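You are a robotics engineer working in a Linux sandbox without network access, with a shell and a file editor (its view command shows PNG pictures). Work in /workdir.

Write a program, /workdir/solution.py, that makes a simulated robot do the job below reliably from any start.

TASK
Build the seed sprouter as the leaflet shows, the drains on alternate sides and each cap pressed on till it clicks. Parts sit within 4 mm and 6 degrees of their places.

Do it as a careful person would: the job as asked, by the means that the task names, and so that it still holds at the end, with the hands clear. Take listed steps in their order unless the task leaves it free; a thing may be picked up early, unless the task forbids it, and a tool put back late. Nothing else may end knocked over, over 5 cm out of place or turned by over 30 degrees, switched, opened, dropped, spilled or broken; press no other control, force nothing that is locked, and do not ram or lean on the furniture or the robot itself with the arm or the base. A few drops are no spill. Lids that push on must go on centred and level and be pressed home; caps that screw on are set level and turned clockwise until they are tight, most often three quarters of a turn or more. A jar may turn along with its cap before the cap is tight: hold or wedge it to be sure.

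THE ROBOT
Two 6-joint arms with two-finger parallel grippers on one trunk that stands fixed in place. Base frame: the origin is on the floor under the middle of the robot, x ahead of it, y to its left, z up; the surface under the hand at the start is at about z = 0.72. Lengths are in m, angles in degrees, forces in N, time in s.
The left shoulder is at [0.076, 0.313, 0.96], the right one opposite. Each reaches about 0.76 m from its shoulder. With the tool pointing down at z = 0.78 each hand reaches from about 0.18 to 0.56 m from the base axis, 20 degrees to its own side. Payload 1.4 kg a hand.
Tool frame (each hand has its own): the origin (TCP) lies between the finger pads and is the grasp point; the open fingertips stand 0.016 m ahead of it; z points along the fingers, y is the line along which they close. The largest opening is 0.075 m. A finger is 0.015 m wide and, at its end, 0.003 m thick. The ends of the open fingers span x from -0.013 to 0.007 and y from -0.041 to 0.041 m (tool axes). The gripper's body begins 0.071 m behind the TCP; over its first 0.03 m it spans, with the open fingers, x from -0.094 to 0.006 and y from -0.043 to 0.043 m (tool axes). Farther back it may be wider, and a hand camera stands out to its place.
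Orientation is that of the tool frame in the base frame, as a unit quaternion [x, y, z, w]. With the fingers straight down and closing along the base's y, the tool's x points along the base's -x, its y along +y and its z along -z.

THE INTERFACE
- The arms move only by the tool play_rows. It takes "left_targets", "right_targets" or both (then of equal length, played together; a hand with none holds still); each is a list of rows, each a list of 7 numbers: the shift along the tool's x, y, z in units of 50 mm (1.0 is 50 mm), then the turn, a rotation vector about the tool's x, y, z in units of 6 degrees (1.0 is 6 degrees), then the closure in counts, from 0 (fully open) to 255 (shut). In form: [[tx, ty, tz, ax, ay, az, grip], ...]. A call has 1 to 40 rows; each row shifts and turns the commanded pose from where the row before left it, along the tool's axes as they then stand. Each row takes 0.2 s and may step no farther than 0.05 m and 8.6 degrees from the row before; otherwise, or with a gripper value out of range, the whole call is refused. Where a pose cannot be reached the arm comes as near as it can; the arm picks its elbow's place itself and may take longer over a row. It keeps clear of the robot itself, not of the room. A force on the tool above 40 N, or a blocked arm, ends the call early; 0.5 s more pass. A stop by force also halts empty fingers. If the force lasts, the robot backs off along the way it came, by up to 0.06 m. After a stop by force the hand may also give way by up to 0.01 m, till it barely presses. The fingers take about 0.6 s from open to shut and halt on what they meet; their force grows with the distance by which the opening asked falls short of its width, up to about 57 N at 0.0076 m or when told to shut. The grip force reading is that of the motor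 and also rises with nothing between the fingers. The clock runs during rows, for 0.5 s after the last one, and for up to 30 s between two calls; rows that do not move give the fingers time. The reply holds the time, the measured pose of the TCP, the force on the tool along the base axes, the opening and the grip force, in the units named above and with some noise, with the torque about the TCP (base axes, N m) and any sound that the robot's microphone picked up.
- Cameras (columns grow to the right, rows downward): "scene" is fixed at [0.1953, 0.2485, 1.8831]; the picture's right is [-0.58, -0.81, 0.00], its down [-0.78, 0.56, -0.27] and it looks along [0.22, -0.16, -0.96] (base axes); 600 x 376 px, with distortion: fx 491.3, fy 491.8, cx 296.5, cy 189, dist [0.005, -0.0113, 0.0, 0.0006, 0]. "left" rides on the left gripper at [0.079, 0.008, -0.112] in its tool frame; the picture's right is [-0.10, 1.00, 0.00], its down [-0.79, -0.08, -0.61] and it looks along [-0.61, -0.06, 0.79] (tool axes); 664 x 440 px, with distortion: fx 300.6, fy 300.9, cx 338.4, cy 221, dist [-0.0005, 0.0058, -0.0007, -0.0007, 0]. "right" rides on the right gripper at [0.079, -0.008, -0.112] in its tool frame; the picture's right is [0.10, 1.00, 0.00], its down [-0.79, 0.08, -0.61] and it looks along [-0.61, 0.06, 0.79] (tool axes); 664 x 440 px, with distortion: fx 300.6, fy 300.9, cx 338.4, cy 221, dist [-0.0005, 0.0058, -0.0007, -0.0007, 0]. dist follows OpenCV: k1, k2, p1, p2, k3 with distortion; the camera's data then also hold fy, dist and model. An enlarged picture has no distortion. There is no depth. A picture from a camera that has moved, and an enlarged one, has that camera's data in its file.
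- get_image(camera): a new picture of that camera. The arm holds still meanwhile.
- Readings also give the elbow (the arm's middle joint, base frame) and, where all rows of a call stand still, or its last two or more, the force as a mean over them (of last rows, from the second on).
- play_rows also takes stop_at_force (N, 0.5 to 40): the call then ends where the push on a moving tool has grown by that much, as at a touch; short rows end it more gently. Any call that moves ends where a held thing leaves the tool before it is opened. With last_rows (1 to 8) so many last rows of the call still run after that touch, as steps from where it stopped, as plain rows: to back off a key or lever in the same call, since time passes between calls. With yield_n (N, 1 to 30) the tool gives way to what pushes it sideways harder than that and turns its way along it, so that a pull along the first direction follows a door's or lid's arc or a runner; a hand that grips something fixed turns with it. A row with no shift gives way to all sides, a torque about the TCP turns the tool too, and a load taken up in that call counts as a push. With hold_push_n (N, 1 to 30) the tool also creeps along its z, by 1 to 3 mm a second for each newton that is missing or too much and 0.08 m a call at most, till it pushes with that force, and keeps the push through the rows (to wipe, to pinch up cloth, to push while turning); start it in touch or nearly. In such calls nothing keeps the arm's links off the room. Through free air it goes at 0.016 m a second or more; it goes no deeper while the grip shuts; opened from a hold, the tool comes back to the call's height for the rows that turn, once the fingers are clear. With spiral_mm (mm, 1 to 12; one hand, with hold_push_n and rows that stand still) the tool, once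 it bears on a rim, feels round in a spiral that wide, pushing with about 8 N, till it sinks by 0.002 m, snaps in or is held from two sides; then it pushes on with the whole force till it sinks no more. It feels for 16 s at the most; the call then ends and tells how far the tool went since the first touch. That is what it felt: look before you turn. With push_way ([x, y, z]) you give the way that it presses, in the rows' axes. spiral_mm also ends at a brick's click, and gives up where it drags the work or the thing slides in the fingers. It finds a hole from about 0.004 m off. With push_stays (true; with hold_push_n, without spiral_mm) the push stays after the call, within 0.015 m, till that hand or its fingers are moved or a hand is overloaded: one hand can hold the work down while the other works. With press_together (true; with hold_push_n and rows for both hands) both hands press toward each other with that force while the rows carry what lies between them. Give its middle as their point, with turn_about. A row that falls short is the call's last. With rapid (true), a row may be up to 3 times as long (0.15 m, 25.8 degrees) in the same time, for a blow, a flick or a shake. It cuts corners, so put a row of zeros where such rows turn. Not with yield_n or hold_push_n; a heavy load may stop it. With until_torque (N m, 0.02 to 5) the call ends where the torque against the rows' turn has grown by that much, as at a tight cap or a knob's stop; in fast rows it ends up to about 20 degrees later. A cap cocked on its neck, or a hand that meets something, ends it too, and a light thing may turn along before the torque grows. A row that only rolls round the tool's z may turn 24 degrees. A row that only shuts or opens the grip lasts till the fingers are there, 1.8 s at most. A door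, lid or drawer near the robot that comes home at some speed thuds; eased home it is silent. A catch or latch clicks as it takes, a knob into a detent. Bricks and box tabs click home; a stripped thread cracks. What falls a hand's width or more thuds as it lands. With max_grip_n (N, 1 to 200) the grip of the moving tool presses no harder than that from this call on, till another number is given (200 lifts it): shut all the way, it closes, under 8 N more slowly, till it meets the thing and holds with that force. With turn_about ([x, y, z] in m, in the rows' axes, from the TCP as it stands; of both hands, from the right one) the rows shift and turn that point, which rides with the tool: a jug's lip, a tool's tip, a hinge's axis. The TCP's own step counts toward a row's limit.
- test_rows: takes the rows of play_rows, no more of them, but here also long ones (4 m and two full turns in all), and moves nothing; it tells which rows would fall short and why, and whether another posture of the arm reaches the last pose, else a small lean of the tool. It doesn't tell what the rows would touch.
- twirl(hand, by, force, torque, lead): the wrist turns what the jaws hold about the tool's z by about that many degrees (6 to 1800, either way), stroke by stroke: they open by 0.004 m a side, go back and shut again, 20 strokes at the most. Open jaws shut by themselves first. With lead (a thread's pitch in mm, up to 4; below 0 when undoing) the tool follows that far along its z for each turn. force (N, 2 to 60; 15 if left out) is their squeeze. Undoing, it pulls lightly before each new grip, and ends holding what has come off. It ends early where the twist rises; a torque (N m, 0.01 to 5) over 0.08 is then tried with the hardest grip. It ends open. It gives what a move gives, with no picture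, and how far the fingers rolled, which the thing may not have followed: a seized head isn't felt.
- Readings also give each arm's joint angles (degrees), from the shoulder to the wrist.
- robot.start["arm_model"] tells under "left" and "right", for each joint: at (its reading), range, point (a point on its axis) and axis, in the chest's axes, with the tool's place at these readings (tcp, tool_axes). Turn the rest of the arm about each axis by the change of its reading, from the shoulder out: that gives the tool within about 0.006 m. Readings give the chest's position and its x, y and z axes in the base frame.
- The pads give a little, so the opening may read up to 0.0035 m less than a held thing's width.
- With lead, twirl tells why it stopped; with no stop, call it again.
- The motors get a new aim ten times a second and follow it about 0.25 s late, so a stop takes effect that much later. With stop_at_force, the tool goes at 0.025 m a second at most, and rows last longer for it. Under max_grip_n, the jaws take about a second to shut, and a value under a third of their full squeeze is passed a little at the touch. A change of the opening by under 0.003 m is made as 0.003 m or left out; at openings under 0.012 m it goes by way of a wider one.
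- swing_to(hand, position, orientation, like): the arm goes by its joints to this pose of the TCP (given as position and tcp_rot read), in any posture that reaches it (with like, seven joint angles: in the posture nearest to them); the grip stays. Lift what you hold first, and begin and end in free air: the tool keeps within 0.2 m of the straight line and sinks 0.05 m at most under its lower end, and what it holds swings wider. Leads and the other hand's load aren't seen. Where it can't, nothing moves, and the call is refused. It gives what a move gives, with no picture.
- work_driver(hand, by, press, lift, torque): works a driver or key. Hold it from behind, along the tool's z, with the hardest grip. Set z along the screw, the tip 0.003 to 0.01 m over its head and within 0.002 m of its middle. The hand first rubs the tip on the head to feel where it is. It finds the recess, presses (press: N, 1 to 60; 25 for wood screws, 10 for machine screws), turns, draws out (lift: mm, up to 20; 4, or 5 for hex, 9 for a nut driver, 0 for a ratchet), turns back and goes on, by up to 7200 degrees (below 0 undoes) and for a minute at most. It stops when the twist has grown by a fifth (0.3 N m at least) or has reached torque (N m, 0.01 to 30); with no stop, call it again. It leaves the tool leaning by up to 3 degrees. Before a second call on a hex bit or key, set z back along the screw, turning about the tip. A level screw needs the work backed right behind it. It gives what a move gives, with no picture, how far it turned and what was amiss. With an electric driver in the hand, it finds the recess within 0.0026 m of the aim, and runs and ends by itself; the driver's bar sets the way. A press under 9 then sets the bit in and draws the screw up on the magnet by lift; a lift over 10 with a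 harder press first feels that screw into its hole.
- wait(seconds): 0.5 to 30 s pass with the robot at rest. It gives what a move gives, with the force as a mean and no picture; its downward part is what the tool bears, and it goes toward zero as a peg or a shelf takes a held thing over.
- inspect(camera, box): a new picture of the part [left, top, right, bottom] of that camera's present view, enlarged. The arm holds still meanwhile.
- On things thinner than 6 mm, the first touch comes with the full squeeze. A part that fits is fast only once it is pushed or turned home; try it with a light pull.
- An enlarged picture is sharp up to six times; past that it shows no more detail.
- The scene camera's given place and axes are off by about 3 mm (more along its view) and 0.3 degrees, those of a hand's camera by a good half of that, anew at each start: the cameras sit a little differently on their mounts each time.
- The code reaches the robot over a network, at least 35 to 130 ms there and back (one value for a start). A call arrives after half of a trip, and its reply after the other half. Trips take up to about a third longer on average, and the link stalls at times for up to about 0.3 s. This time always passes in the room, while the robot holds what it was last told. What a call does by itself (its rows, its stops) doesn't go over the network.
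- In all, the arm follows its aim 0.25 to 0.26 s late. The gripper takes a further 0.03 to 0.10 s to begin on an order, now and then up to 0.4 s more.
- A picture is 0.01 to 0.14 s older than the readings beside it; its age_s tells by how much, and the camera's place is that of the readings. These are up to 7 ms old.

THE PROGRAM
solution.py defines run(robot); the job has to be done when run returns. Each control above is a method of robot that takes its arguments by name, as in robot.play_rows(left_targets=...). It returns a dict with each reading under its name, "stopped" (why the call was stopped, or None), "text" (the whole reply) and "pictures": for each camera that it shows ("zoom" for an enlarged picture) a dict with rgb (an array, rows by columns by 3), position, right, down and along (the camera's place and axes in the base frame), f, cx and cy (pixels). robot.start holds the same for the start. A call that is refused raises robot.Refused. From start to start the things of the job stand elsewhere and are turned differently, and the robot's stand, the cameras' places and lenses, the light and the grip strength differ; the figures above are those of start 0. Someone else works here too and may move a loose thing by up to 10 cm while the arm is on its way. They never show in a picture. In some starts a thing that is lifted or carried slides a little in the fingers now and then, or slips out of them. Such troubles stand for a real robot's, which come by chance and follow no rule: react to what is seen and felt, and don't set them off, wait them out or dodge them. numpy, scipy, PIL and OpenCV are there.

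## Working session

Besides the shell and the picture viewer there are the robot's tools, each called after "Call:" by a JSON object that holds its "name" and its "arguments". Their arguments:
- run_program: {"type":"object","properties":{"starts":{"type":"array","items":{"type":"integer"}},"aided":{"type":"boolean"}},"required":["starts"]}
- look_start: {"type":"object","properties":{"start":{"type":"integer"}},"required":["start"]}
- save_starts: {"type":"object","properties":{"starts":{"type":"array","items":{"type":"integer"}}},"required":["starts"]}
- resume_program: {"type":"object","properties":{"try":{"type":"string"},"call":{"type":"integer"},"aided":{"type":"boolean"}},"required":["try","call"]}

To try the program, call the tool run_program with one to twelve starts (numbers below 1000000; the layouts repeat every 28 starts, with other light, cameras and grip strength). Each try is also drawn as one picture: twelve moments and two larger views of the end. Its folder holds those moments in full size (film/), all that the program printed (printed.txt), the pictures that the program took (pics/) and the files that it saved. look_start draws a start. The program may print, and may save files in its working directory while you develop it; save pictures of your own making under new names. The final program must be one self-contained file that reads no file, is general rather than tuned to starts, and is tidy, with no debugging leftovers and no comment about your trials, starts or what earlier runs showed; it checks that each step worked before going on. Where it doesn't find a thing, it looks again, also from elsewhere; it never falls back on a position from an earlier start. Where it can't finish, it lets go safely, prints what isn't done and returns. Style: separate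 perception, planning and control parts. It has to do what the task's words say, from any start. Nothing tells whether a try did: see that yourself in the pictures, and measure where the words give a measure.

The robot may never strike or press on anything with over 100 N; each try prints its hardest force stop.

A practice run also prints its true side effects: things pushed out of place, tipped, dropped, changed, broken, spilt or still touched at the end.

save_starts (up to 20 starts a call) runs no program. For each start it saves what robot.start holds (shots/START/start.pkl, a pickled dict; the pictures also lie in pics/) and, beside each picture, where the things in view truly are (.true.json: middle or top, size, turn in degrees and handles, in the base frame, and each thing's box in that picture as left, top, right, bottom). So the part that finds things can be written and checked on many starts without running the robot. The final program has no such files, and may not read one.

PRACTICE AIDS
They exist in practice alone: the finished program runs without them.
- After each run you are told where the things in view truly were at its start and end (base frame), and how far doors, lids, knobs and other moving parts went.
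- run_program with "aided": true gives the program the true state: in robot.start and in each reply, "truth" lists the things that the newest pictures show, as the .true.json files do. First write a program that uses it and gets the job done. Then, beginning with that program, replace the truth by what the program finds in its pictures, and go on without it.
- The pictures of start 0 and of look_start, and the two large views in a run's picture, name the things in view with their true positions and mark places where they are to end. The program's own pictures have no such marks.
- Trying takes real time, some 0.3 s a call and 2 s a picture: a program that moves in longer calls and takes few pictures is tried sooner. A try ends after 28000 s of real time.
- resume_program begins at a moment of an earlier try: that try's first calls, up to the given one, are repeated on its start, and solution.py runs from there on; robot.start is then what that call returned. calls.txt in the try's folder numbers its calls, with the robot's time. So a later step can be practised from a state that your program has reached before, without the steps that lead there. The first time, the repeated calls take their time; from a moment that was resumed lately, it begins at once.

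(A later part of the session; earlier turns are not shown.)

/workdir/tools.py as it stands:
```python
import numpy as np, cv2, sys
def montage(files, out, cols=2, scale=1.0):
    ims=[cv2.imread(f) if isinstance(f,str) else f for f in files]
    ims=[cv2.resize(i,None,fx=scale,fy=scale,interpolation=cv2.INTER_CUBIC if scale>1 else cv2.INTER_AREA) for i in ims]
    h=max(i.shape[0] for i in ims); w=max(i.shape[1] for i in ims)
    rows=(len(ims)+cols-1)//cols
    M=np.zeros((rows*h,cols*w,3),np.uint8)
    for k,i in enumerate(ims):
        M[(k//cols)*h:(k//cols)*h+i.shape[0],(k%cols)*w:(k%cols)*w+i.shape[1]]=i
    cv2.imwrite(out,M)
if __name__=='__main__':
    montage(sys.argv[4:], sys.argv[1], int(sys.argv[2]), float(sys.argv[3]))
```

```bash
cd /workdir && cat dev/p5_plan.py
```

```text
# ======================================================================================
# Planning
# ======================================================================================

PICK_HEIGHTS = np.array([0, 30, 70]) * MM
FAR = 80 * MM
DEAREST = 14.0
# Leans and rolls at which the rubber of the fingertips, and not their hard shell, bears on a level face.
DRAG_STANCES = {shape: [(lean, roll) for lean in leans for roll in (-110, -90, 90, 110)]
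                for shape, leans in ((LID, (30, 38, 45, 52)), (SIPHON_CAP, (54, 58)), (VENT_CAP, (54, 58)))}
# Grasps that cost this much hold by the very tips, and serve only to bring a part nearer.
FRAIL = 5.0


def pads_at(point, heading, lean):
    """The tool pose that has the middle of the pads at this point (mm and degrees)."""
    return tool_pose(np.array(point) * MM, heading * DEG, lean * DEG) @ pose(None, -PADS)


def tips_at(point, heading, lean, roll):
    """The tool pose that has the lowest place of the shut fingertips at this point (lean and roll in degrees)."""
    tool = tool_pose(point, heading, lean * DEG) @ pose(rot_z(roll * DEG))
    heights = FINGERTIPS @ tool[2, :3]
    return tool @ pose(None, -FINGERTIPS[heights < heights.min() + 1.5 * MM].mean(0))


class Grasps:
    """The ways to hold a shape. Tools holds poses in the part's frame, by grasp and by turn of symmetry."""

    def __init__(self, shape, width, ways):
        self.width = width * MM
        self.approach, self.release = self.width + 15 * MM, max(self.width + 8 * MM, 14 * MM)
        self.turns = np.array([pose(rot_z(turn)) for turn in np.arange(0, 359 * DEG, shape.period or 15 * DEG)])
        self.tools = self.turns[None] @ np.array([tool for tool, _ in ways])[:, None]
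        self.costs = np.array([cost for _, cost in ways])


@functools.lru_cache(maxsize=None)
def grasps_of(shape):
    leans = (0, 10, 20, 30, 38, 45, 49, 52, 55)
    if shape in TRAYS:
        stances = ((0, 30), (10, 30), (20, 30), (30, 30), (36, 31), (40, 33), (43, 35), (47, 35))
        return Grasps(shape, 3, [(pose(rot_z(side * DEG)) @ pads_at((offset, 63.5, height), heading, lean),
                                  (lean / 40) ** 2 + (offset / 45) ** 2)
                                 for side in (0, 90, 180, 270) for heading in (0, 180)
                                 for offset in (-45, -38, -22, 0, 22, 38, 45) for lean, height in stances])
    if shape is DIVIDER:
        return Grasps(shape, 3, [(pads_at((0, offset, 17), 90, lean), (lean / 35) ** 2 + (offset / 25) ** 2)
                                 for offset in (-22, -11, 0, 11, 22) for lean in leans])
    if shape is LID:
        return Grasps(shape, 32, [(pads_at((0, 0, 24.5), heading, lean), (lean / 45) ** 2)
                                  for heading in range(0, 90, 10) for lean in leans + (58,)])
    height = 15 if shape is SIPHON_CAP else 13
    ways = [(pads_at((0, 0, height), 0, lean), (lean / 30) ** 2) for lean in leans]
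    ways += [(pads_at((-short, 0, height + 1), 0, lean), FRAIL + short / 3) for short in (2.5, 5) for lean in (53, 55, 56.5)]
    return Grasps(shape, shape.size[0] / MM, ways)


class Seat:
    """Where a part is to go: a pose on a base part, or on the table when there is no base.

    Gates are the heights over the seat just before the part meets an edge that it has to pass, from
    the top down. At the entry's height it is free.
    """

    def __init__(self, base, offset, gates, entry):
        self.base, self.offset, self.gates, self.entry = base, offset, gates, entry
        self.heights = np.array([0.0, gates[-1], entry, max(entry, 45 * MM)])

    @property
    def frame(self):
        return self.base.frame @ self.offset if self.base else self.offset

    def turned(self, turn):
        return Seat(self.base, self.offset @ turn, self.gates, self.entry)


def table_seat(frame):
    return Seat(None, frame, [6 * MM], PICK_HEIGHTS[-1])


def seat_on(base, shape, side):
    """The seat of a shape on this base. For a tray, side is the bearing of its drain in degrees."""
    if shape is DIVIDER:
        return Seat(base, upright(0, 0, FLOOR * MM), [35 * MM, 25.5 * MM], 60 * MM)
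    if shape is SIPHON_CAP:
        return Seat(base, upright(DRAIN * MM, 0, FLOOR * MM), [16 * MM], 55 * MM)
    if shape is VENT_CAP:
        return Seat(base, upright(0, 0, 30 * MM), [13.5 * MM], 38 * MM)
    turn = 0 if side is None else 90 * round(wrap(side * DEG - yaw_of(base.frame)) / (90 * DEG))
    return Seat(base, upright(0, 0, base.shape.size[2] - FOOT * MM, turn * DEG), [11 * MM], 35 * MM)


class Source:
    """Where a part can be had: a loose part itself, or a divider in a slot of the holder, which then stays behind."""

    def __init__(self, part, slot=None):
        self.part, self.shape, self.offset, self.rest = part, part.shape, pose(), None
        if slot is not None:
            self.shape, self.offset = DIVIDER, upright(slot * MM, 0, 8 * MM)
            self.rest = holder_shape(tuple(other for other in part.shape.slots if other != slot))

    @property
    def frame(self):
        return self.part.frame @ self.offset


class Carry:
    """One hand takes a part with a grasp (the tool in the part's frame) and brings it to a seat."""

    def __init__(self, cost, hand, grasp, seat):
        self.cost, self.hand, self.grasp, self.seat = cost, hand, grasp, seat


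def gaps(points, bodies, table=True):
    """Each point's distance from the nearest body or the table, up to FAR."""
    flat = points.reshape(-1, 3)
    result, low, high = np.minimum(flat[:, 2] - TABLE + FAR * (not table), FAR), flat.min(0), flat.max(0)
    for shape, frame in bodies:
        corners = apply(frame, shape.corners)
        if np.all(corners.max(0) > low - FAR) and np.all(corners.min(0) < high + FAR):
            local = apply(inverse(frame), flat)
            near = (np.abs(local - shape.middle) < shape.size / 2 + FAR).all(1)
            if near.any():
                result[near] = np.minimum(result[near], shape.distance(local[near]))
    return result.reshape(points.shape[:-1])


class Planner:
    """Chooses grasps, lookouts and routes. It keeps the arms over the ground that the parts stood on."""

    def __init__(self, world):
        self.world = world
        self.ground = np.array([(x, y) for x in (-0.2, 0.3) for y in (-0.45, 0.45)])
        self.fence = None
        self.setbacks = 0
        self.dice = np.random.default_rng(0)

    def mark_ground(self):
        """Adds the parts' present places to the ground that is known to be free of tall things."""
        self.ground = np.vstack([self.ground] + [apply(part.frame, part.shape.corners)[:, :2] for part in self.world.loose()])
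        self.fence = ConvexHull(self.ground).equations

    def overhang(self, points):
        """How far beyond the known ground the points are."""
        if self.fence is None:
            return np.zeros(points.shape[:-1])
        return (points[..., :2] @ self.fence[:, :2].T + self.fence[:, 2]).max(-1)

    def _error(self, hand):
        return inverse(self.world.read[hand]) @ self.world.tool(hand)

    def joints(self, hand, tools):
        return ARMS[hand].solve(tools @ inverse(self._error(hand)))

    def cloud(self, hand, joints, opening, load=None, stride=1):
        """For each posture the points that cover arm, gripper and load, and the room each needs."""
        points, room = (values[::stride] for values in gripper_cloud(round(opening, 3)))
        if load:
            outline = apply(load.frame, load.shape.points[load.shape.kinds != RING][::3])
            points, room = np.vstack([points, outline]), np.r_[room, np.zeros(len(outline))]
        balls = ARMS[hand].balls(joints)
        points = apply(ARMS[hand].chain(joints)[0] @ self._error(hand), points)
        return np.concatenate([points, balls], 1), np.r_[room, np.full(balls.shape[1], LINK_RADIUS)]

    def arm_gaps(self, hand, joints):
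        """A function that gives the distance of points from this arm in any of these postures."""
        points, room = self.cloud(hand, joints, self.world.opening[hand], self.world.held(hand), stride=3)
        trees = [(cKDTree(points[:, chosen].reshape(-1, 3)), radius)
                 for chosen, radius in ((room < LINK_RADIUS, 8 * MM), (room >= LINK_RADIUS, 1.4 * LINK_RADIUS))]
        return lambda places: np.min([tree.query(places, distance_upper_bound=0.22)[0] - radius for tree, radius in trees], 0)

    def clearance(self, hand):
        """How far the arm and its load are from the table and the parts."""
        world, load = self.world, self.world.held(hand)
        points, room = self.cloud(hand, world.joints(hand)[None], world.opening[hand], load, stride=3)
        return (gaps(points, world.bodies(without=[load])) - room).min()

    def strain(self, hand, tools, heights=(0.0,)):
        """The cost of the postures for each tool pose raised by these heights; infinite out of reach."""
        joints = self.joints(hand, np.stack([shifted(tools, height * UP) for height in heights]))
        slack = ARMS[hand].slack(joints).min(0) / DEG
        cost = 2 * np.maximum(1 - slack / 22, 0) ** 2 + (joints[0, ..., 5] / 2.2) ** 2 + (joints[0, ..., 4] / 1.2) ** 2
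        return np.where(slack > 2, cost, np.inf)

    def risk(self, hand, tool, heights, opening, bodies, least=-MM):
        """The cost of how near the hand comes to things on its way straight down to this pose."""
        points, room = self.cloud(hand, self.joints(hand, np.stack([shifted(tool, height * UP) for height in heights])), opening)
        gap = (gaps(points, bodies + [(STAND, pose())]) - room).min()
        beyond = max((self.overhang(points) + room).max() - 10 * MM, 0)
        return np.inf if gap < least or beyond > 70 * MM else 4 * math.exp(-gap / (3 * MM)) + (beyond / (30 * MM)) ** 2

    def _safest(self, hand, tools, strains, heights, opening, bodies, bound):
        """Of these tool poses the one of least strain and risk, as cost and index."""
        best = (np.inf, None)
        for index in np.argsort(strains):
            if strains[index] >= min(bound, best[0]):
                break
            best = min(best, (strains[index] + self.risk(hand, tools[index], heights, opening, bodies), index), key=lambda pair: pair[0])
        return best

    def carry(self, shape, start, seat, bodies, bound=np.inf):
        """The best single carry from start to the seat, or None. Bodies are the other parts."""
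        grasps, best = grasps_of(shape), None
        picks, places = start @ grasps.tools, seat.frame @ grasps.tools
        for hand in HANDS:
            taking, leaving = self.strain(hand, picks, PICK_HEIGHTS), self.strain(hand, places, seat.heights)
            least = np.where(bool(seat.base) & (grasps.costs >= FRAIL), np.inf, grasps.costs + taking.min(1) + leaving.min(1))
            for way in np.argsort(least):
                if least[way] >= bound:
                    break
                cost, pick = self._safest(hand, picks[way], taking[way], PICK_HEIGHTS, grasps.approach,
                                          bodies + [(shape, start)], bound - least[way] + taking[way].min())
                if pick is None or cost == np.inf:
                    continue
                cost += grasps.costs[way]
                more, place = self._safest(hand, places[way], leaving[way], seat.heights, grasps.release,
                                           bodies + [(shape, seat.frame)], bound - cost)
                if cost + more < bound:
                    bound = cost + more
                    best = Carry(bound, hand, grasps.tools[way, pick], seat.turned(grasps.turns[place] @ grasps.turns[pick].T))
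        return best

    def placing(self, part, seats):
        """Of these seats, turned in any way that suits the held part, the one that its hand reaches best; or None."""
        grasps, bodies = grasps_of(part.shape), self.world.bodies(without=[part])
        seats = [seat.turned(turn) for seat in seats for turn in grasps.turns]
        tools = [seat.frame @ inverse(part.frame) for seat in seats]
        strains = [self.strain(part.hand, tool, seat.heights) for seat, tool in zip(seats, tools)]
        best, bound = None, np.inf
        for index in np.argsort(strains):
            if strains[index] >= bound:
                break
            cost = strains[index] + self.risk(part.hand, tools[index], seats[index].heights, grasps.release, bodies, -2 * MM)
            if cost < bound:
                best, bound = seats[index], cost
        return best

    def rests(self, shape, near, bodies):
        """Seats on free places of the table."""
        return [table_seat(upright(spot[0], spot[1], TABLE, yaw)) for spot in self.free_spots(shape, near, bodies)
                for yaw in np.arange(0, shape.period or DEG, 45 * DEG)]

    def free_spots(self, shape, near, bodies):
        """A few places on the table, well within reach, with room for the part whichever way it is turned."""
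        grid = np.array([(x, y, TABLE + 15 * MM) for x in np.arange(0.28, 0.64, 0.02) for y in np.arange(-0.4, 0.56, 0.02)])
        radius = length(shape.size[:2]) / 2
        room = np.min([other.distance(apply(inverse(frame), grid)) - (45 * MM if other in (DISH, *CAPS) else 30 * MM)
                       for other, frame in bodies], 0)
        grid = grid[(room > radius - 15 * MM * (shape not in CAPS)) & (self.overhang(grid) < -radius)]
        reach = np.min([np.linalg.norm(grid[:, :2] - arm.base[:2], axis=1) for arm in ARMS.values()], 0)
        spots = []
        for spot in grid[np.argsort(np.abs(reach - 0.38) + 0.2 * np.linalg.norm(grid - near, axis=1))]:
            if len(spots) < 4 and all(length(spot - other) > 0.09 for other in spots):
                spots.append(spot)
        return spots

    def relay(self, shape, start, seat, bodies, bound=np.inf):
        """The first carry of the best way that sets the part down on the table once, or None."""
        best, detour = None, 2.5
        for rest in self.rests(shape, start[:3, 3], bodies):
            second = self.carry(shape, rest.frame, seat, bodies, bound - detour)
            first = second and self.carry(shape, start, rest, bodies, bound - detour - second.cost)
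            if first:
                first.cost = bound = first.cost + second.cost + detour
                best = first
        return best

    def sources(self, shape):
        """Where a part of this shape can be had. One that was left badly seated on the stack comes first."""
        found = [Source(part) for part in self.world.loose(shape)]
        if shape is DIVIDER and not found:
            found = [Source(part, slot) for part in self.world.loose() if part.shape.colour == "wood" for slot in part.shape.slots]
        return [source for source in found if source.frame[2, 3] > TABLE + 25 * MM] or found

    def fetch(self, shape, seat):
        """The best source for the seat, and the carry that takes the part there or to a halfway rest; or twice None."""
        best, bound = (None, None), DEAREST
        for plan in (self.carry,) if shape is DIVIDER else (self.carry, self.relay):
            for source in self.sources(shape):
                bodies = self.world.bodies(without=[source.part]) + [(source.rest, source.part.frame)] * bool(source.rest)
                carry = plan(shape, source.frame, seat, bodies, bound)
                if carry:
                    best, bound = (source, carry), carry.cost
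        return best

    def within_reach(self, shape, frame, bodies):
        """Whether a hand could take a part that stands there, among these bodies."""
        grasps = grasps_of(shape)
        picks = (frame @ grasps.tools[grasps.costs < FRAIL]).reshape(-1, 4, 4)
        bodies = bodies + [(shape, frame)]
        for hand in HANDS:
            strains = self.strain(hand, picks, PICK_HEIGHTS)
            if any(self.risk(hand, picks[index], PICK_HEIGHTS, grasps.approach, bodies) < 3
                   for index in np.argsort(strains)[:np.isfinite(strains).sum()]):
                return True
        return False

    def rescue(self, part, later):
        """The best carry of the part to a place on the table where the later bodies won't bar it, or None."""
        bodies, best = self.world.bodies(without=[part]), None
        for rest in self.rests(part.shape, part.frame[:3, 3], bodies):
            if self.within_reach(part.shape, rest.frame, later):
                best = self.carry(part.shape, part.frame, rest, bodies, best.cost if best else DEAREST + FRAIL) or best
        return best

    def drag(self, part, later):
        """The best way to draw a lid or cap within reach by pressing on it with the fingertips, as a carry; or None."""
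        bodies, best, bound = self.world.bodies(without=[part]), None, DEAREST
        outline = apply(part.frame, part.shape.points)
        for hand, aside, distance in itertools.product(HANDS, (0, -25, 25, -50, 50), (45 * MM, 70 * MM, 95 * MM)):
            bearing = math.atan2(*(part.frame[:3, 3] - ARMS[hand].base)[1::-1])
            way = -rot_z(bearing + aside * DEG)[:, 0]
            end = shifted(part.frame, distance * way)
            room = gaps(outline + np.linspace(0.2, 1.1, 10)[:, None, None] * distance * way, bodies, table=False).min()
            spot = part.frame[:3, 3] + part.shape.size[2] * UP - 4 * MM * way
            if part.shape is LID:
                corners = apply(part.frame, [(x * 46 * MM, y * 46 * MM, FLOOR * MM) for x in (-1, 1) for y in (-1, 1)])
                spot = corners[np.argmax(corners @ way)]
            tools = np.array([tips_at(spot, bearing, lean, roll) for lean, roll in DRAG_STANCES[part.shape]])
            costs = self.strain(hand, tools, PICK_HEIGHTS) + [(lean / 40) ** 2 for lean, _ in DRAG_STANCES[part.shape]]
            costs += (aside / 40) ** 2 + distance / (50 * MM) + 4 * math.exp(-room / (10 * MM))
            if room > 4 * MM and costs.min() < bound and self.within_reach(part.shape, shifted(end, -10 * MM * way), later):
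                for tool, cost in zip(tools[costs < bound], costs[costs < bound]):
                    cost += max(self.risk(hand, shifted(tool, share * distance * way), PICK_HEIGHTS, 0.0, bodies) for share in (0, 0.5, 1))
                    if cost < bound:
                        best, bound = Carry(cost, hand, inverse(part.frame) @ tool, table_seat(end)), cost
        return best

    def lookout(self, hand, part, seat):
        """A pose from which this hand's camera watches the other hand bring the part to its seat, or None."""
        world, worker = self.world, part.hand
        frames = np.stack([shifted(seat.frame, height * UP) for height in seat.heights])
        tools = frames @ inverse(part.frame)
        apart = self.arm_gaps(worker, np.vstack([self.joints(worker, tools), world.joints(worker)]))
        target = frames[1, :3, 3] + part.shape.middle / 2
        bearing = math.atan2(*(target - ARMS[hand].base)[1::-1])
        along = (tools[1] @ world.mount(worker))[:3, 3] - target
        along = math.atan2(along[1], along[0])
        poses, costs = [], []
        for side, slope, distance, turn, above in itertools.product(range(-75, 76, 15), (32, 42, 52, 62), (0.23, 0.28, 0.33, 0.39),
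                                                                    (-26, 0, 26), (10, 22)):
            heading = bearing + side * DEG
            tool = tool_pose(target, heading + turn * DEG, (52 - slope + above) * DEG)
            sight = rot_z(heading) @ rot_y(slope * DEG)[:, 0]
            poses.append(shifted(tool, -distance * sight - tool[:3, :3] @ world.mount(hand)[:3, 3]))
            costs.append(8 * (distance - 0.23) + ((slope - 46) / 22) ** 2 + math.cos(heading - along) ** 2 * (part.shape not in TRAYS))
        poses = np.array(poses)
        costs = np.array(costs) + self.strain(hand, poses) + self.dice.uniform(0, min(self.setbacks, 3), len(costs))
        bodies, best, bound = world.bodies(without=[part]), None, np.inf
        for index in np.argsort(costs):
            if costs[index] >= bound:
                break
            points, room = self.cloud(hand, self.joints(hand, poses[index][None]), 0.0, stride=4)
            between = (apart(points) - 1.4 * room).min()
            if between < 18 * MM or (self.overhang(points) + room).max() > 30 * MM \
                    or (gaps(points, bodies + [(STAND, pose())]) - room).min() < 35 * MM:
                continue
            view = world.mask(world.lens[hand].moved(poses[index] @ world.mount(hand)), {hand: poses[index], worker: tools[1]})
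            cost = costs[index] + 4 * (1 - shown_share(view, part.shape, frames[1], bodies))
            cost += 3 * (1 - shown_share(view, seat.base.shape, seat.base.frame))
            cost += (3 + 3 * self.setbacks) * max(1 - between / (70 * MM), 0) ** 2
            if cost < bound and self.route(hand, world.reading_for(hand, poses[index])) is not None:
                best, bound = poses[index], cost
        return best

    def route(self, hand, reading):
        """Readings that lead the hand, with what it holds, through free air to this one; or None."""
        world, arm, other = self.world, ARMS[hand], other_hand(hand)
        load, start, goal = world.held(hand), world.joints(hand), arm.solve(reading)
        bodies = world.bodies(without=[load, world.held(other)]) + [(STAND, pose())]
        apart = self.arm_gaps(other, world.joints(other)[None])

        def leg(first, last):
            return np.linspace(first, last, 2 + int(np.abs(last - first).max() / (3 * DEG)))

        def measure(joints):
            points, room = self.cloud(hand, joints, world.opening[hand], load, stride=4)
            gap = np.minimum(gaps(points, bodies), apart(points) - 5 * MM) - room
            return gap.min(), (self.overhang(points) + room).max()

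        def lack(first, last):
            gap, beyond = measure(leg(first, last))
            return max(least - gap, 0.3 * (beyond - most), 0.0)

        def detours(joints):
            vias = [joints] + [np.clip(joints + np.array([0, back, fold, -back - fold, 0, 0]) * DEG, arm.LOW + 3 * DEG, arm.HIGH - 3 * DEG)
                               for back in (-7, -15, -26, -40, -58) for fold in (-15, 0, 15, 35)]
            return [(via, lack(joints, via)) for via in vias]

        if measure(goal[None])[0] < 0:
            return None
        ends = measure(np.stack([start, goal]))
        least, most = min(25 * MM, ends[0] - 2 * MM), max(ends[1], 0) + 12 * MM
        best, bound = None, 1.0 + (least - min(6 * MM, least)) / (5 * MM) * 3
        ways = [(length(a - start) + length(b - a) + length(goal - b) - length(goal - start), max(lack_a, lack_b), a, b)
                for (a, lack_a), (b, lack_b) in itertools.product(detours(start), detours(goal))] if lack(start, goal) else [(0, 0, start, goal)]
        bound += 2
        for extra, lacking, a, b in sorted(ways, key=lambda way: way[0] + 600 * way[1]):
            if extra + 600 * lacking >= bound:
                break
            cost = extra + 600 * max(lacking, lack(a, b))
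            if cost < bound:
                best, bound = np.vstack([leg(start, a), leg(a, b), leg(b, goal)]), cost
        return None if best is None else arm.chain(best)[0]
```

```bash
cd /workdir && cat dev/p6_motion.py dev/trace.py; cat tr.sh low.sh build.sh; cat dev/lib.py dev/show.py dev/r1.py
```

```text
# ======================================================================================
# Control
# ======================================================================================


class Mishap(Exception):
    """Something went wrong that another attempt may mend."""


def size_of(miss, radius=0.07):
    """How far a step moves a thing of this radius, with its height counting half."""
    return max(length(miss[:2]), abs(miss[2]) / 2, radius * length(miss[3:]))


class Motion:
    """Moves one arm at a time. In free air a hand is taken to be at its aim; in touch the aim is kept."""

    ROW_SHIFT, ROW_TURN, ROWS = 46 * MM, 8.2 * DEG, 40
    HOP = 8 * MM

    def __init__(self, robot, world, planner):
        self.robot, self.world, self.planner = robot, world, planner
        self.closure = {hand: 0 for hand in HANDS}
        self.aims = {}
        self.clicked = False

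    def play(self, hand, steps):
        """Plays steps (shift and turn in the tool's axes), and listens."""
        rows = [[float(v) for v in np.r_[step[:3] / (50 * MM), step[3:] / (6 * DEG)]] + [self.closure[hand]] for step in steps]
        try:
            reply = self.robot.play_rows(**{hand + "_targets": rows})
        except self.robot.Refused as refusal:
            raise Mishap(f"a move of the {hand} arm was refused: {refusal}") from refusal
        self.world.note(reply)
        heard = [line for line in reply["text"].splitlines() if line.startswith("heard")]
        self.clicked |= any(word in line for line in heard for word in ("snap", "click"))
        if reply["stopped"]:
            self.aims.pop(hand, None)
            raise Mishap(f"the {hand} arm was stopped: {reply['stopped']}")
        if "would meet the other arm" in reply["text"]:
            raise Mishap("the arms are in each other's way")

    def aim(self, hand):
        return self.aims.get(hand, self.world.read[hand])

    def lag(self, hand):
        """How far the tool stays over its aim, because something bears it."""
        return (self.world.read[hand] - self.aim(hand))[2, 3]

    def walk(self, hand, aims, in_touch=False):
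        """Leads the aim through these poses, a row for each."""
        frames = [self.aim(hand)] + list(aims)
        steps = [step_between(pose(), inverse(a) @ b) for a, b in zip(frames, frames[1:])]
        self.aims.pop(hand, None)
        for first in range(0, len(steps), self.ROWS):
            self.play(hand, steps[first:first + self.ROWS])
        if in_touch:
            self.aims[hand] = frames[-1]

    def eased(self, frames, pace):
        """Poses, one for a row, that pass along these frames, easing in and out."""
        steps = [step_between(a, b) for a, b in zip(frames, frames[1:])]
        effort = np.r_[0, np.cumsum([max(length(s[:3]) / self.ROW_SHIFT, length(s[3:]) / self.ROW_TURN, 1e-6) for s in steps])]
        shares = np.linspace(0, 1, 3 + int(1.5 * effort[-1] / pace))[1:]
        marks = np.interp(effort[-1] * (shares - np.sin(2 * math.pi * shares) / (4 * math.pi)), effort, np.arange(len(frames)))
        indices = np.minimum(marks.astype(int), len(steps) - 1)
        return [nudged(frames[index], (mark - index) * steps[index]) for index, mark in zip(indices, marks)]

    def settle(self, hand, tool, within, tries=2):
        """Brings the tool to this pose, always from above, so that the joints' friction acts the same way."""
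        goal = self.world.reading_for(hand, tool)
        for _ in range(tries):
            read = self.world.read[hand]
            if size_of(step_between(read, goal)) < within:
                break
            over = shifted(goal, self.HOP * UP)
            pause = [over] if over[2, 3] > read[2, 3] else []
            self.walk(hand, self.eased([self.aim(hand), over], 0.35) + pause + self.eased([over, goal], 0.2))

    def lift(self, hand, height):
        read = self.world.read[hand]
        self.walk(hand, self.eased([self.aim(hand), read, shifted(read, height * UP)], 0.35))

    def sink(self, hand, depth, aside=np.zeros(3)):
        """Aims the tool down by a small depth, after a small shift aside."""
        self.walk(hand, [shifted(self.aim(hand), aside - share * depth * UP) for share in (0.5, 1.0)], in_touch=True)

    def push(self, hand, readings, force):
        """Passes along these readings with a push straight down, by aiming each soft joint as far beyond as it gives."""
        aims = [ARMS[hand].straining(reading, -force * UP) for reading in readings]
        self.walk(hand, self.eased([self.aim(hand), *aims], 0.3), in_touch=True)

    def travel(self, hand, tool):
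        """Brings the tool through free air to this pose."""
        read, goal = self.world.read[hand], self.world.reading_for(hand, tool)
        if size_of(step_between(read, goal), 0.15) > 8 * MM:
            route = self.planner.route(hand, goal)
            if route is None:
                raise Mishap(f"no free way for the {hand} arm")
            self.walk(hand, self.eased([self.aim(hand), *route], 1.0))

    def grip(self, hand, opening):
        closure = int(round(255 * (1 - opening / WIDEST)))
        if closure != self.closure[hand]:
            self.closure[hand] = closure
            self.play(hand, np.zeros((2, 6)))


# ---- dev tracing ----
import pickle, time, traceback, os
_T=open('trace.txt','w'); _S={'n':0,'t':0.0,'truth':{},'job':None}
def log(*a): print('%4d %6.1f'%(_S['n'],_S['t']),*a,file=_T,flush=True)
def fmt(step): return '[%s|%s]'%(' '.join('%.1f'%x for x in step[:3]/MM),' '.join('%.1f'%x for x in step[3:]/DEG))
def where(F): return '(%.0f,%.0f,%.1f y%.1f t%.1f)'%(F[0,3]/MM,F[1,3]/MM,(F[2,3]-TABLE)/MM,yaw_of(F)/DEG,tilt_of(F)/DEG)
class _Spy:
    def __init__(s,r): s._r=r; s.start=r.start; s.Refused=r.Refused
    def __getattr__(s,name):
        f=getattr(s._r,name)
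        def g(**k):
            r=f(**k); _S['n']+=1; _S['t']=r.get('time_s',_S['t'])
            if 'truth' in r: _S['truth']=r['truth']
            if name=='play_rows':
                _S.setdefault('plays',[]).append((_S['n'],k,{a:b for a,b in r.items() if a not in ('pictures','text','truth')}))
                h='left' if 'left_targets' in k else 'right'; rows=np.array(k[h+'_targets']); o={a:b for a,b in k.items() if not a.endswith('_targets')}
                log('   play',h[0],len(rows),'d=%.1f'%(np.linalg.norm(rows[:,:3].sum(0))*50),'g%d'%rows[-1,6],'(%.1f %.1f %.1f)'%tuple((np.array(r[h+'_position'])-TABLE*UP)/MM),'F',r[h+'_force'],'o=%.1f'%(r[h+'_opening']/MM),o or '',r['stopped'] or '')
                extra=[l for l in r['text'].split('\n') if not l.startswith(('left_','right_','chest','time_s')) and 'joints allow' not in l]
                if any(extra): log('   TEXT',' / '.join(extra)[:600])
            return r
        return g
_fit0=fit_edges
def fit_edges(picture,shape,guess,doubt,others=()):
    f=_fit0(picture,shape,guess,doubt,others)
    log('     fit',picture.camera[0],'x%.1f'%(picture.focal[0]/(491 if picture.camera=='scene' else 300)),shape.name,'n%d m%.2f %.2f r%.2f'%(f.seen,f.main,f.minor,f.rings),fmt(step_between(guess,f.frame)),'sd',fmt(np.sqrt(np.diag(doubt))))
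    _S.setdefault('fits',[]).append((_S['n'],picture.camera,picture.pose.copy(),np.packbits(picture.hidden),shape.name,getattr(shape,'slots',None),guess.copy(),doubt.copy(),f.frame.copy(),[(o.name,getattr(o,'slots',None),F.copy()) for o,F in others],bool(picture.lens.any())))
    return f
def _wrap(cls,name,before=None,after=None):
    if not hasattr(cls,name): return
    f=getattr(cls,name)
    def g(self,*a,**k):
        if before: log(before(self,*a,**k))
        r=f(self,*a,**k)
        if after: log(after(self,r,*a,**k))
        return r
    setattr(cls,name,g)
def _rel(j,part,seat): return fmt(j.miss(part,seat))
_wrap(World,'add',after=lambda w,r,*a,**k:'ADD %s %s'%(r.shape.name,where(r.frame)))
_wrap(Handler,'take',before=lambda j,s,c:'TAKE %s %s %s lean %.0f cost %.1f %s'%(s.shape.name,where(s.frame),c.hand,math.acos(-c.grasp[2,2])/DEG,c.cost,'' if c.seat.base else 'RELAY'),
      after=lambda j,r,s,c:' held off plan %s'%fmt(step_between(inverse(c.grasp),r.frame)))
_wrap(Handler,'drag',before=lambda j,p,c:'DRAG %s %s %s lean %.0f cost %.1f to %s'%(p.shape.name,where(p.frame),c.hand,math.acos(-c.grasp[2,2])/DEG,c.cost,where(c.seat.frame)))
_wrap(Handler,'install',before=lambda j,p,s:'INSTALL %s on %s'%(p.shape.name,where(s.base.frame)),after=lambda j,r,p,s:'DONE %s rel %s at %s'%(p.shape.name,_rel(j,p,s),where(p.frame)))
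_wrap(Handler,'bring',before=lambda j,p,s,h,*a,**k:'  bring to %.1f from %s'%(h/MM,_rel(j,p,s)))
_wrap(Handler,'lower',before=lambda j,p,s,*a:'  LOWER from %s in hand %s'%(_rel(j,p,s),where(p.frame)),after=lambda j,r,p,s,*a:'  lowered %s lag %.1f'%(_rel(j,p,s),j.motion.lag(p.hand)/MM))
_wrap(Handler,'press',after=lambda j,r,h:'  PRESSED clicked %s'%(j.motion.clicked))
_wrap(Handler,'let_go',before=lambda j,p,s,*a,**k:'  let go at %s'%_rel(j,p,s))
_wrap(Motion,'push',after=lambda m,r,h,R,f:'  pushed %.1f F %s drift %s'%(f,m.world.force[h],fmt(step_between(R[-1],m.world.read[h]))))
_wrap(World,'loosen',before=lambda w,p,d:'     loosen %s %.1f'%(p.shape.name,math.sqrt(np.diag(d)[:3].max())/MM))
_wrap(Scout,'survey',after=lambda j,r:'SURVEY missing %s errors %s\n'%([s.name for s in j.missing],[fmt(step_between(j.world.read[h],j.world.tool(h))) for h in HANDS])+'\n'.join('      %s %s'%(p.shape.name,where(p.frame)) for p in j.world.parts))
_wrap(Planner,'lookout',after=lambda P,r,h,p,s:'  lookout none' if r is None else '  lookout %s'%np.round(((r@P.world.mount(h))[:3,3]-s.frame[:3,3])/MM))
_wrap(Handler,'plumb',after=lambda j,r,w,b:'  PLUMB %s'%np.round(r[:2]/MM,1))
_wrap(Job,'run',after=lambda j,r:'END stack '+' '.join('%s(%.1f,%.1f)'%(p.shape.name[:4],*((p.frame-[q for q in j.world.parts if q.shape is DISH][0].frame)[:2,3]/MM)) for p in j.stack))
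_mi=Mishap.__init__
def _mish(self,*a): _mi(self,*a); log('MISHAP',*a)
Mishap.__init__=_mish
_run0=run
def run(robot):
    t0=time.process_time()
    try: _run0(_Spy(robot))
    except BaseException: log(traceback.format_exc()); raise
    finally:
        import zlib
        open('plays.bin','wb').write(zlib.compress(pickle.dumps((_S.get('plays',[]),{a:b for a,b in robot.start.items() if a not in ('pictures','text','truth')}))))
        open('fits.bin','wb').write(zlib.compress(pickle.dumps(_S.get('fits',[])))); log('END cpu %.0f'%(time.process_time()-t0))
#!/bin/bash
# tr.sh run [from to]: trace; without a range only the headlines
f=$(ls -d /workdir/runs/$1*|head -1)/trace.txt
if [ -z "$2" ]; then grep -E "TAKE|DRAG|PLUMB|DONE|MISHAP|PRESSED|lowered|END|jaws|Error|TEXT|lookout none|SURVEY|Trace" $f | cut -c1-170
else awk -v a=$2 -v b=$3 '$1>=a && $1<=b' $f | sed 's/  */ /g' | cut -c1-190; fi
#!/bin/bash
# low.sh run: the lowering of trays and lids
awk '/INSTALL/{t=($0~/INSTALL (seed|water|lid)/)} t&&/PLUMB/{print} t&&/LOWER/{f=1} f{print} /DONE|MISHAP/{f=0}' /workdir/runs/$1/trace.txt | sed 's/  */ /g; s/ sd \[.*//; s/ in hand.*//' | cut -d' ' -f2,4- | cut -c1-120
#!/bin/bash
# build.sh [final|extra.py]
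cd /workdir/dev
python3 - "$@" <<'P'
import glob,sys
s='\n\n\n'.join(open(f).read().strip('\n') for f in sorted(glob.glob('p[0-9]*_*.py')))+'\n'
if sys.argv[1:]!=['final']:
    for f in sys.argv[1:]: s+='\n\n'+open(f).read()
    s+=open('trace.py').read()
open('/workdir/solution.py','w').write(s); compile(s,'solution.py','exec'); print(len(s.split('\n')),'lines')
P
import glob as _g
for _f in sorted(_g.glob('/workdir/dev/p[0-9]*_*.py'))+['/workdir/dev/dbg.py','/workdir/dev/fits.py']:
    exec(compile(open(_f).read(),_f,'exec'))
from lib import *
# show.py run scale cols n n n..
R=records(sys.argv[1]); ims=[]
for n in sys.argv[4:]:
    k=int(n.split(':')[1]) if ':' in n else 0
    r=[r for r in R if r.n==int(n.split(':')[0])][k]; p=picture_of(r)
    ims.append(label(overlay(p,[(r.shape,r.frame)],float(sys.argv[2]),r.others),'%s %s'%(n,r.cam)))
montage(ims,'/workdir/tmp/a.png',int(sys.argv[3]))
from lib import *
# r1.py run from to shape: refit with present code
R=[r for r in records(sys.argv[1]) if int(sys.argv[2])<=r.n<=int(sys.argv[3]) and sys.argv[4] in r.shape.name]; ims=[]
for r in R:
    p=picture_of(r); f=fit_edges(p,r.shape,r.guess,r.doubt,r.others)
    print(r.n,r.cam,'n%d m%.2f %.2f'%(f.seen,f.main,f.minor),'new',fmt(step_between(r.guess,f.frame)),'old',fmt(step_between(r.guess,r.frame))[:22])
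    ims.append(label(overlay(p,[(r.shape,f.frame)],0.7,r.others),'%d %s'%(r.n,r.cam)))
montage(ims[:12],'/workdir/tmp/a.png',3)
```

```bash
cd /workdir && ./tr.sh 017_start4 | head -40; ls runs/017_start4 | head -20; cat dev/dbg.py dev/fits.py
```

```text
  59   52.2 SURVEY missing ['divider holder'] errors ['[13.3 -4.0 1.5|-0.4 -4.2 -2.3]', '[5.7 -3.0 -2.1|0.9 -2.4 -0.7]']
  66   52.2 TAKE seed tray (371,314,-0.0 y-96.5 t0.0) left lean 10 cost 1.1 
  82   78.4   PLUMB [0. 0.]
  91   87.9   lowered [-0.1 0.6 -0.3|0.1 -0.2 0.0] lag 1.3
  97   91.1 DONE seed tray rel [-0.4 0.6 0.1|0.0 0.1 -0.1] at (433,-54,39.1 y-90.5 t0.2)
  97   91.1 TAKE divider (340,-356,8.0 y58.6 t0.0) right lean 10 cost 1.1 
 130  130.7 MISHAP the seed tray is not where it was
 173  182.1 MISHAP the divider does not line up
 204  217.8   lowered [-0.2 0.5 -0.1|-0.1 -0.0 0.1] lag 1.5
 211  221.8 DONE divider rel [-0.4 -0.4 -0.6|-1.4 -0.1 0.1] at (433,-54,49.8 y89.5 t1.3)
 211  221.8 TAKE siphon cap (438,50,-0.0 y0.0 t0.0) right lean 10 cost 2.1 
 215  232.7 MISHAP the siphon cap is not where it was
 218  232.7 TAKE siphon cap (438,50,-0.0 y0.0 t0.0) right lean 10 cost 2.5 
 219  232.7 MISHAP the siphon cap is not where it was
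 222  232.7 TAKE siphon cap (438,50,-0.0 y-0.0 t0.0) right lean 10 cost 2.5 
 223  232.7 MISHAP the siphon cap is not where it was
 226  232.7 TAKE siphon cap (438,50,-0.0 y-0.0 t0.0) right lean 10 cost 2.5 
 227  232.7 MISHAP the siphon cap is not where it was
 230  232.7 TAKE siphon cap (439,50,-0.0 y-0.0 t0.0) right lean 10 cost 2.5 
 231  232.7 MISHAP the siphon cap is not where it was
 234  232.7 TAKE siphon cap (439,50,-0.0 y-0.0 t0.0) right lean 10 cost 2.5 
 235  232.7 MISHAP the siphon cap is not where it was
 238  232.7 TAKE siphon cap (439,50,-0.0 y-0.0 t0.0) right lean 10 cost 2.5 
 239  232.7 MISHAP the siphon cap is not where it was
 242  232.7 TAKE siphon cap (439,50,-0.0 y-0.0 t0.0) right lean 10 cost 2.5 
 243  232.7 MISHAP the siphon cap is not where it was
 246  232.7 TAKE siphon cap (439,50,-0.0 y-0.0 t0.0) right lean 10 cost 2.5 
 247  232.7 MISHAP the siphon cap is not where it was
 250  232.7 TAKE siphon cap (439,50,-0.0 y-0.0 t0.0) right lean 10 cost 2.5 
 251  232.7 MISHAP the siphon cap is not where it was
 254  232.7 TAKE siphon cap (439,50,-0.0 y-0.0 t0.0) right lean 10 cost 2.5 
 255  232.7 MISHAP the siphon cap is not where it was
 258  232.7 TAKE siphon cap (439,50,-0.0 y-0.0 t0.0) right lean 10 cost 2.5 
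 259  232.7 MISHAP the siphon cap is not where it was
 262  232.7 TAKE siphon cap (439,50,-0.0 y-0.0 t0.0) right lean 10 cost 2.5 
 263  232.7 MISHAP the siphon cap is not where it was
 266  232.7 TAKE siphon cap (439,50,-0.0 y-0.0 t0.0) right lean 10 cost 2.5 
 267  232.7 MISHAP the siphon cap is not where it was
 268  269.0 END stack seed(-5.8,-5.4)
 268  269.0 END cpu 62
calls.txt
film
film.png
fits.bin
pics
plays.bin
printed.txt
solution.py
trace.txt
import glob, json, pickle, sys, os, time
def load(run,n):
    f=glob.glob(f'/workdir/runs/{run}*/pics/{n:03d}_*.png')[0]
    d=json.load(open(f[:-4]+'.json')); d['rgb']=cv2.imread(f)[:,:,::-1].copy()
    return Picture(d,f.split('_')[-1][:-4])
def overlay(pic,items,scale=1.5,others=(),mask=True):
    im=pic.rgb[:,:,::-1].copy()
    if mask:
        e=cv2.morphologyEx(pic.hidden,cv2.MORPH_GRADIENT,np.ones((2,2),np.uint8))>0; im[e]=(255,255,0)
    im=cv2.resize(im,None,fx=scale,fy=scale,interpolation=cv2.INTER_CUBIC)
    for shape,T in items:
        P,_,K=visible_edges(pic,shape,T,others)
        for u,k in zip(pic.project(P),K):
            cv2.circle(im,tuple(np.round(((u+0.5)*scale-0.5)*16).astype(int).tolist()),14,[(255,0,255),(255,60,0),(0,0,160)][k],-1,cv2.LINE_AA,4)
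    return im
def fmt(step): return '[%s] mm [%s] deg'%(' '.join('%5.1f'%x for x in step[:3]/MM),' '.join('%5.2f'%x for x in step[3:]/DEG))
def truth_pose(t):
    return upright(t['centre'][0],t['centre'][1],t['foot_top_z'][0],t['yaw']*DEG)
SHAPES={'green seed tray':SEED_TRAY,'blue water tray':WATER_TRAY,'white drip dish':DISH,'sprouter lid':LID,'red siphon cap':SIPHON_CAP,'yellow vent cap':VENT_CAP,'white tray divider':DIVIDER,'divider holder':holder_shape(HOLDER_SLOTS)}
sys.path.insert(0,'/workdir')
from tools import montage
def scatter(panels,cols=3,size=(380,300),path='/workdir/tmp/a.png'):
    ims=[]
    for title,series in panels:
        im=np.full((size[1],size[0],3),255,np.uint8); allp=np.vstack([np.c_[x,y] for x,y in series]); lo,hi=allp.min(0),allp.max(0); hi=np.maximum(hi,lo+1e-9)
        f=lambda p:tuple(int(v) for v in (20+(p[0]-lo[0])/(hi[0]-lo[0])*(size[0]-40),size[1]-20-(p[1]-lo[1])/(hi[1]-lo[1])*(size[1]-50)))
        cv2.line(im,f((lo[0],0)),f((hi[0],0)),(200,200,200)); cv2.line(im,f((0,lo[1])),f((0,hi[1])),(200,200,200))
        for k,(x,y) in enumerate(series):
            for p in zip(x,y): cv2.circle(im,f(p),2,[(200,0,0),(0,0,220),(0,150,0),(0,150,200),(150,0,150),(0,0,0)][k%6],-1)
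        cv2.putText(im,'%s x %.3g..%.3g y %.3g..%.3g'%(title,lo[0],hi[0],lo[1],hi[1]),(4,14),0,0.42,(0,0,0),1); ims.append(im)
    montage(ims,path,cols)
import zlib
BY={s.name:s for s in (SEED_TRAY,WATER_TRAY,DISH,LID,DIVIDER,SIPHON_CAP,VENT_CAP)}
def shp(n,slots): return holder_shape(tuple(slots)) if slots is not None else BY[n]
class Rec: pass
def records(run):
    d=glob.glob(f'/workdir/runs/{run}*')[0]; out=[]; cache={}
    for n,cam,P,hid,name,slots,guess,doubt,frame,others,*full in pickle.loads(zlib.decompress(open(d+'/fits.bin','rb').read())):
        r=Rec(); r.n,r.cam,r.P,r.hid,r.shape,r.guess,r.doubt,r.frame,r.dir=n,cam,P,hid,shp(name,slots),guess,doubt,frame,d
        r.full=bool(full and full[0]); r.others=[(shp(a,b),F) for a,b,F in others]; out.append(r)
    return out
@functools.lru_cache(None)
def files_of(d):
    calls=[int(l.split()[0]) for l in open(d+'/calls.txt') if l.split()[-1] in ('get_image','inspect')]
    fs=sorted((f for f in glob.glob(d+'/pics/*.png') if not os.path.basename(f).startswith('000')),key=lambda f:int(os.path.basename(f).split('_')[0]))
    return dict(zip(calls,fs))
def picture_of(r):
    F=files_of(r.dir); n=r.n
    if getattr(r,'full',False):
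        while n not in F or 'zoom' in F[n]: n-=1
    f=F[n]; d=json.load(open(f[:-4]+'.json')); d['rgb']=cv2.imread(f)[:,:,::-1].copy(); p=Picture(d,r.cam)
    p.pose=r.P; p.hidden=np.unpackbits(r.hid).reshape(p.hidden.shape); return p
def label(im,t): cv2.putText(im,t,(4,18),0,0.6,(0,0,0),3); cv2.putText(im,t,(4,18),0,0.6,(255,255,255),1); return im
```

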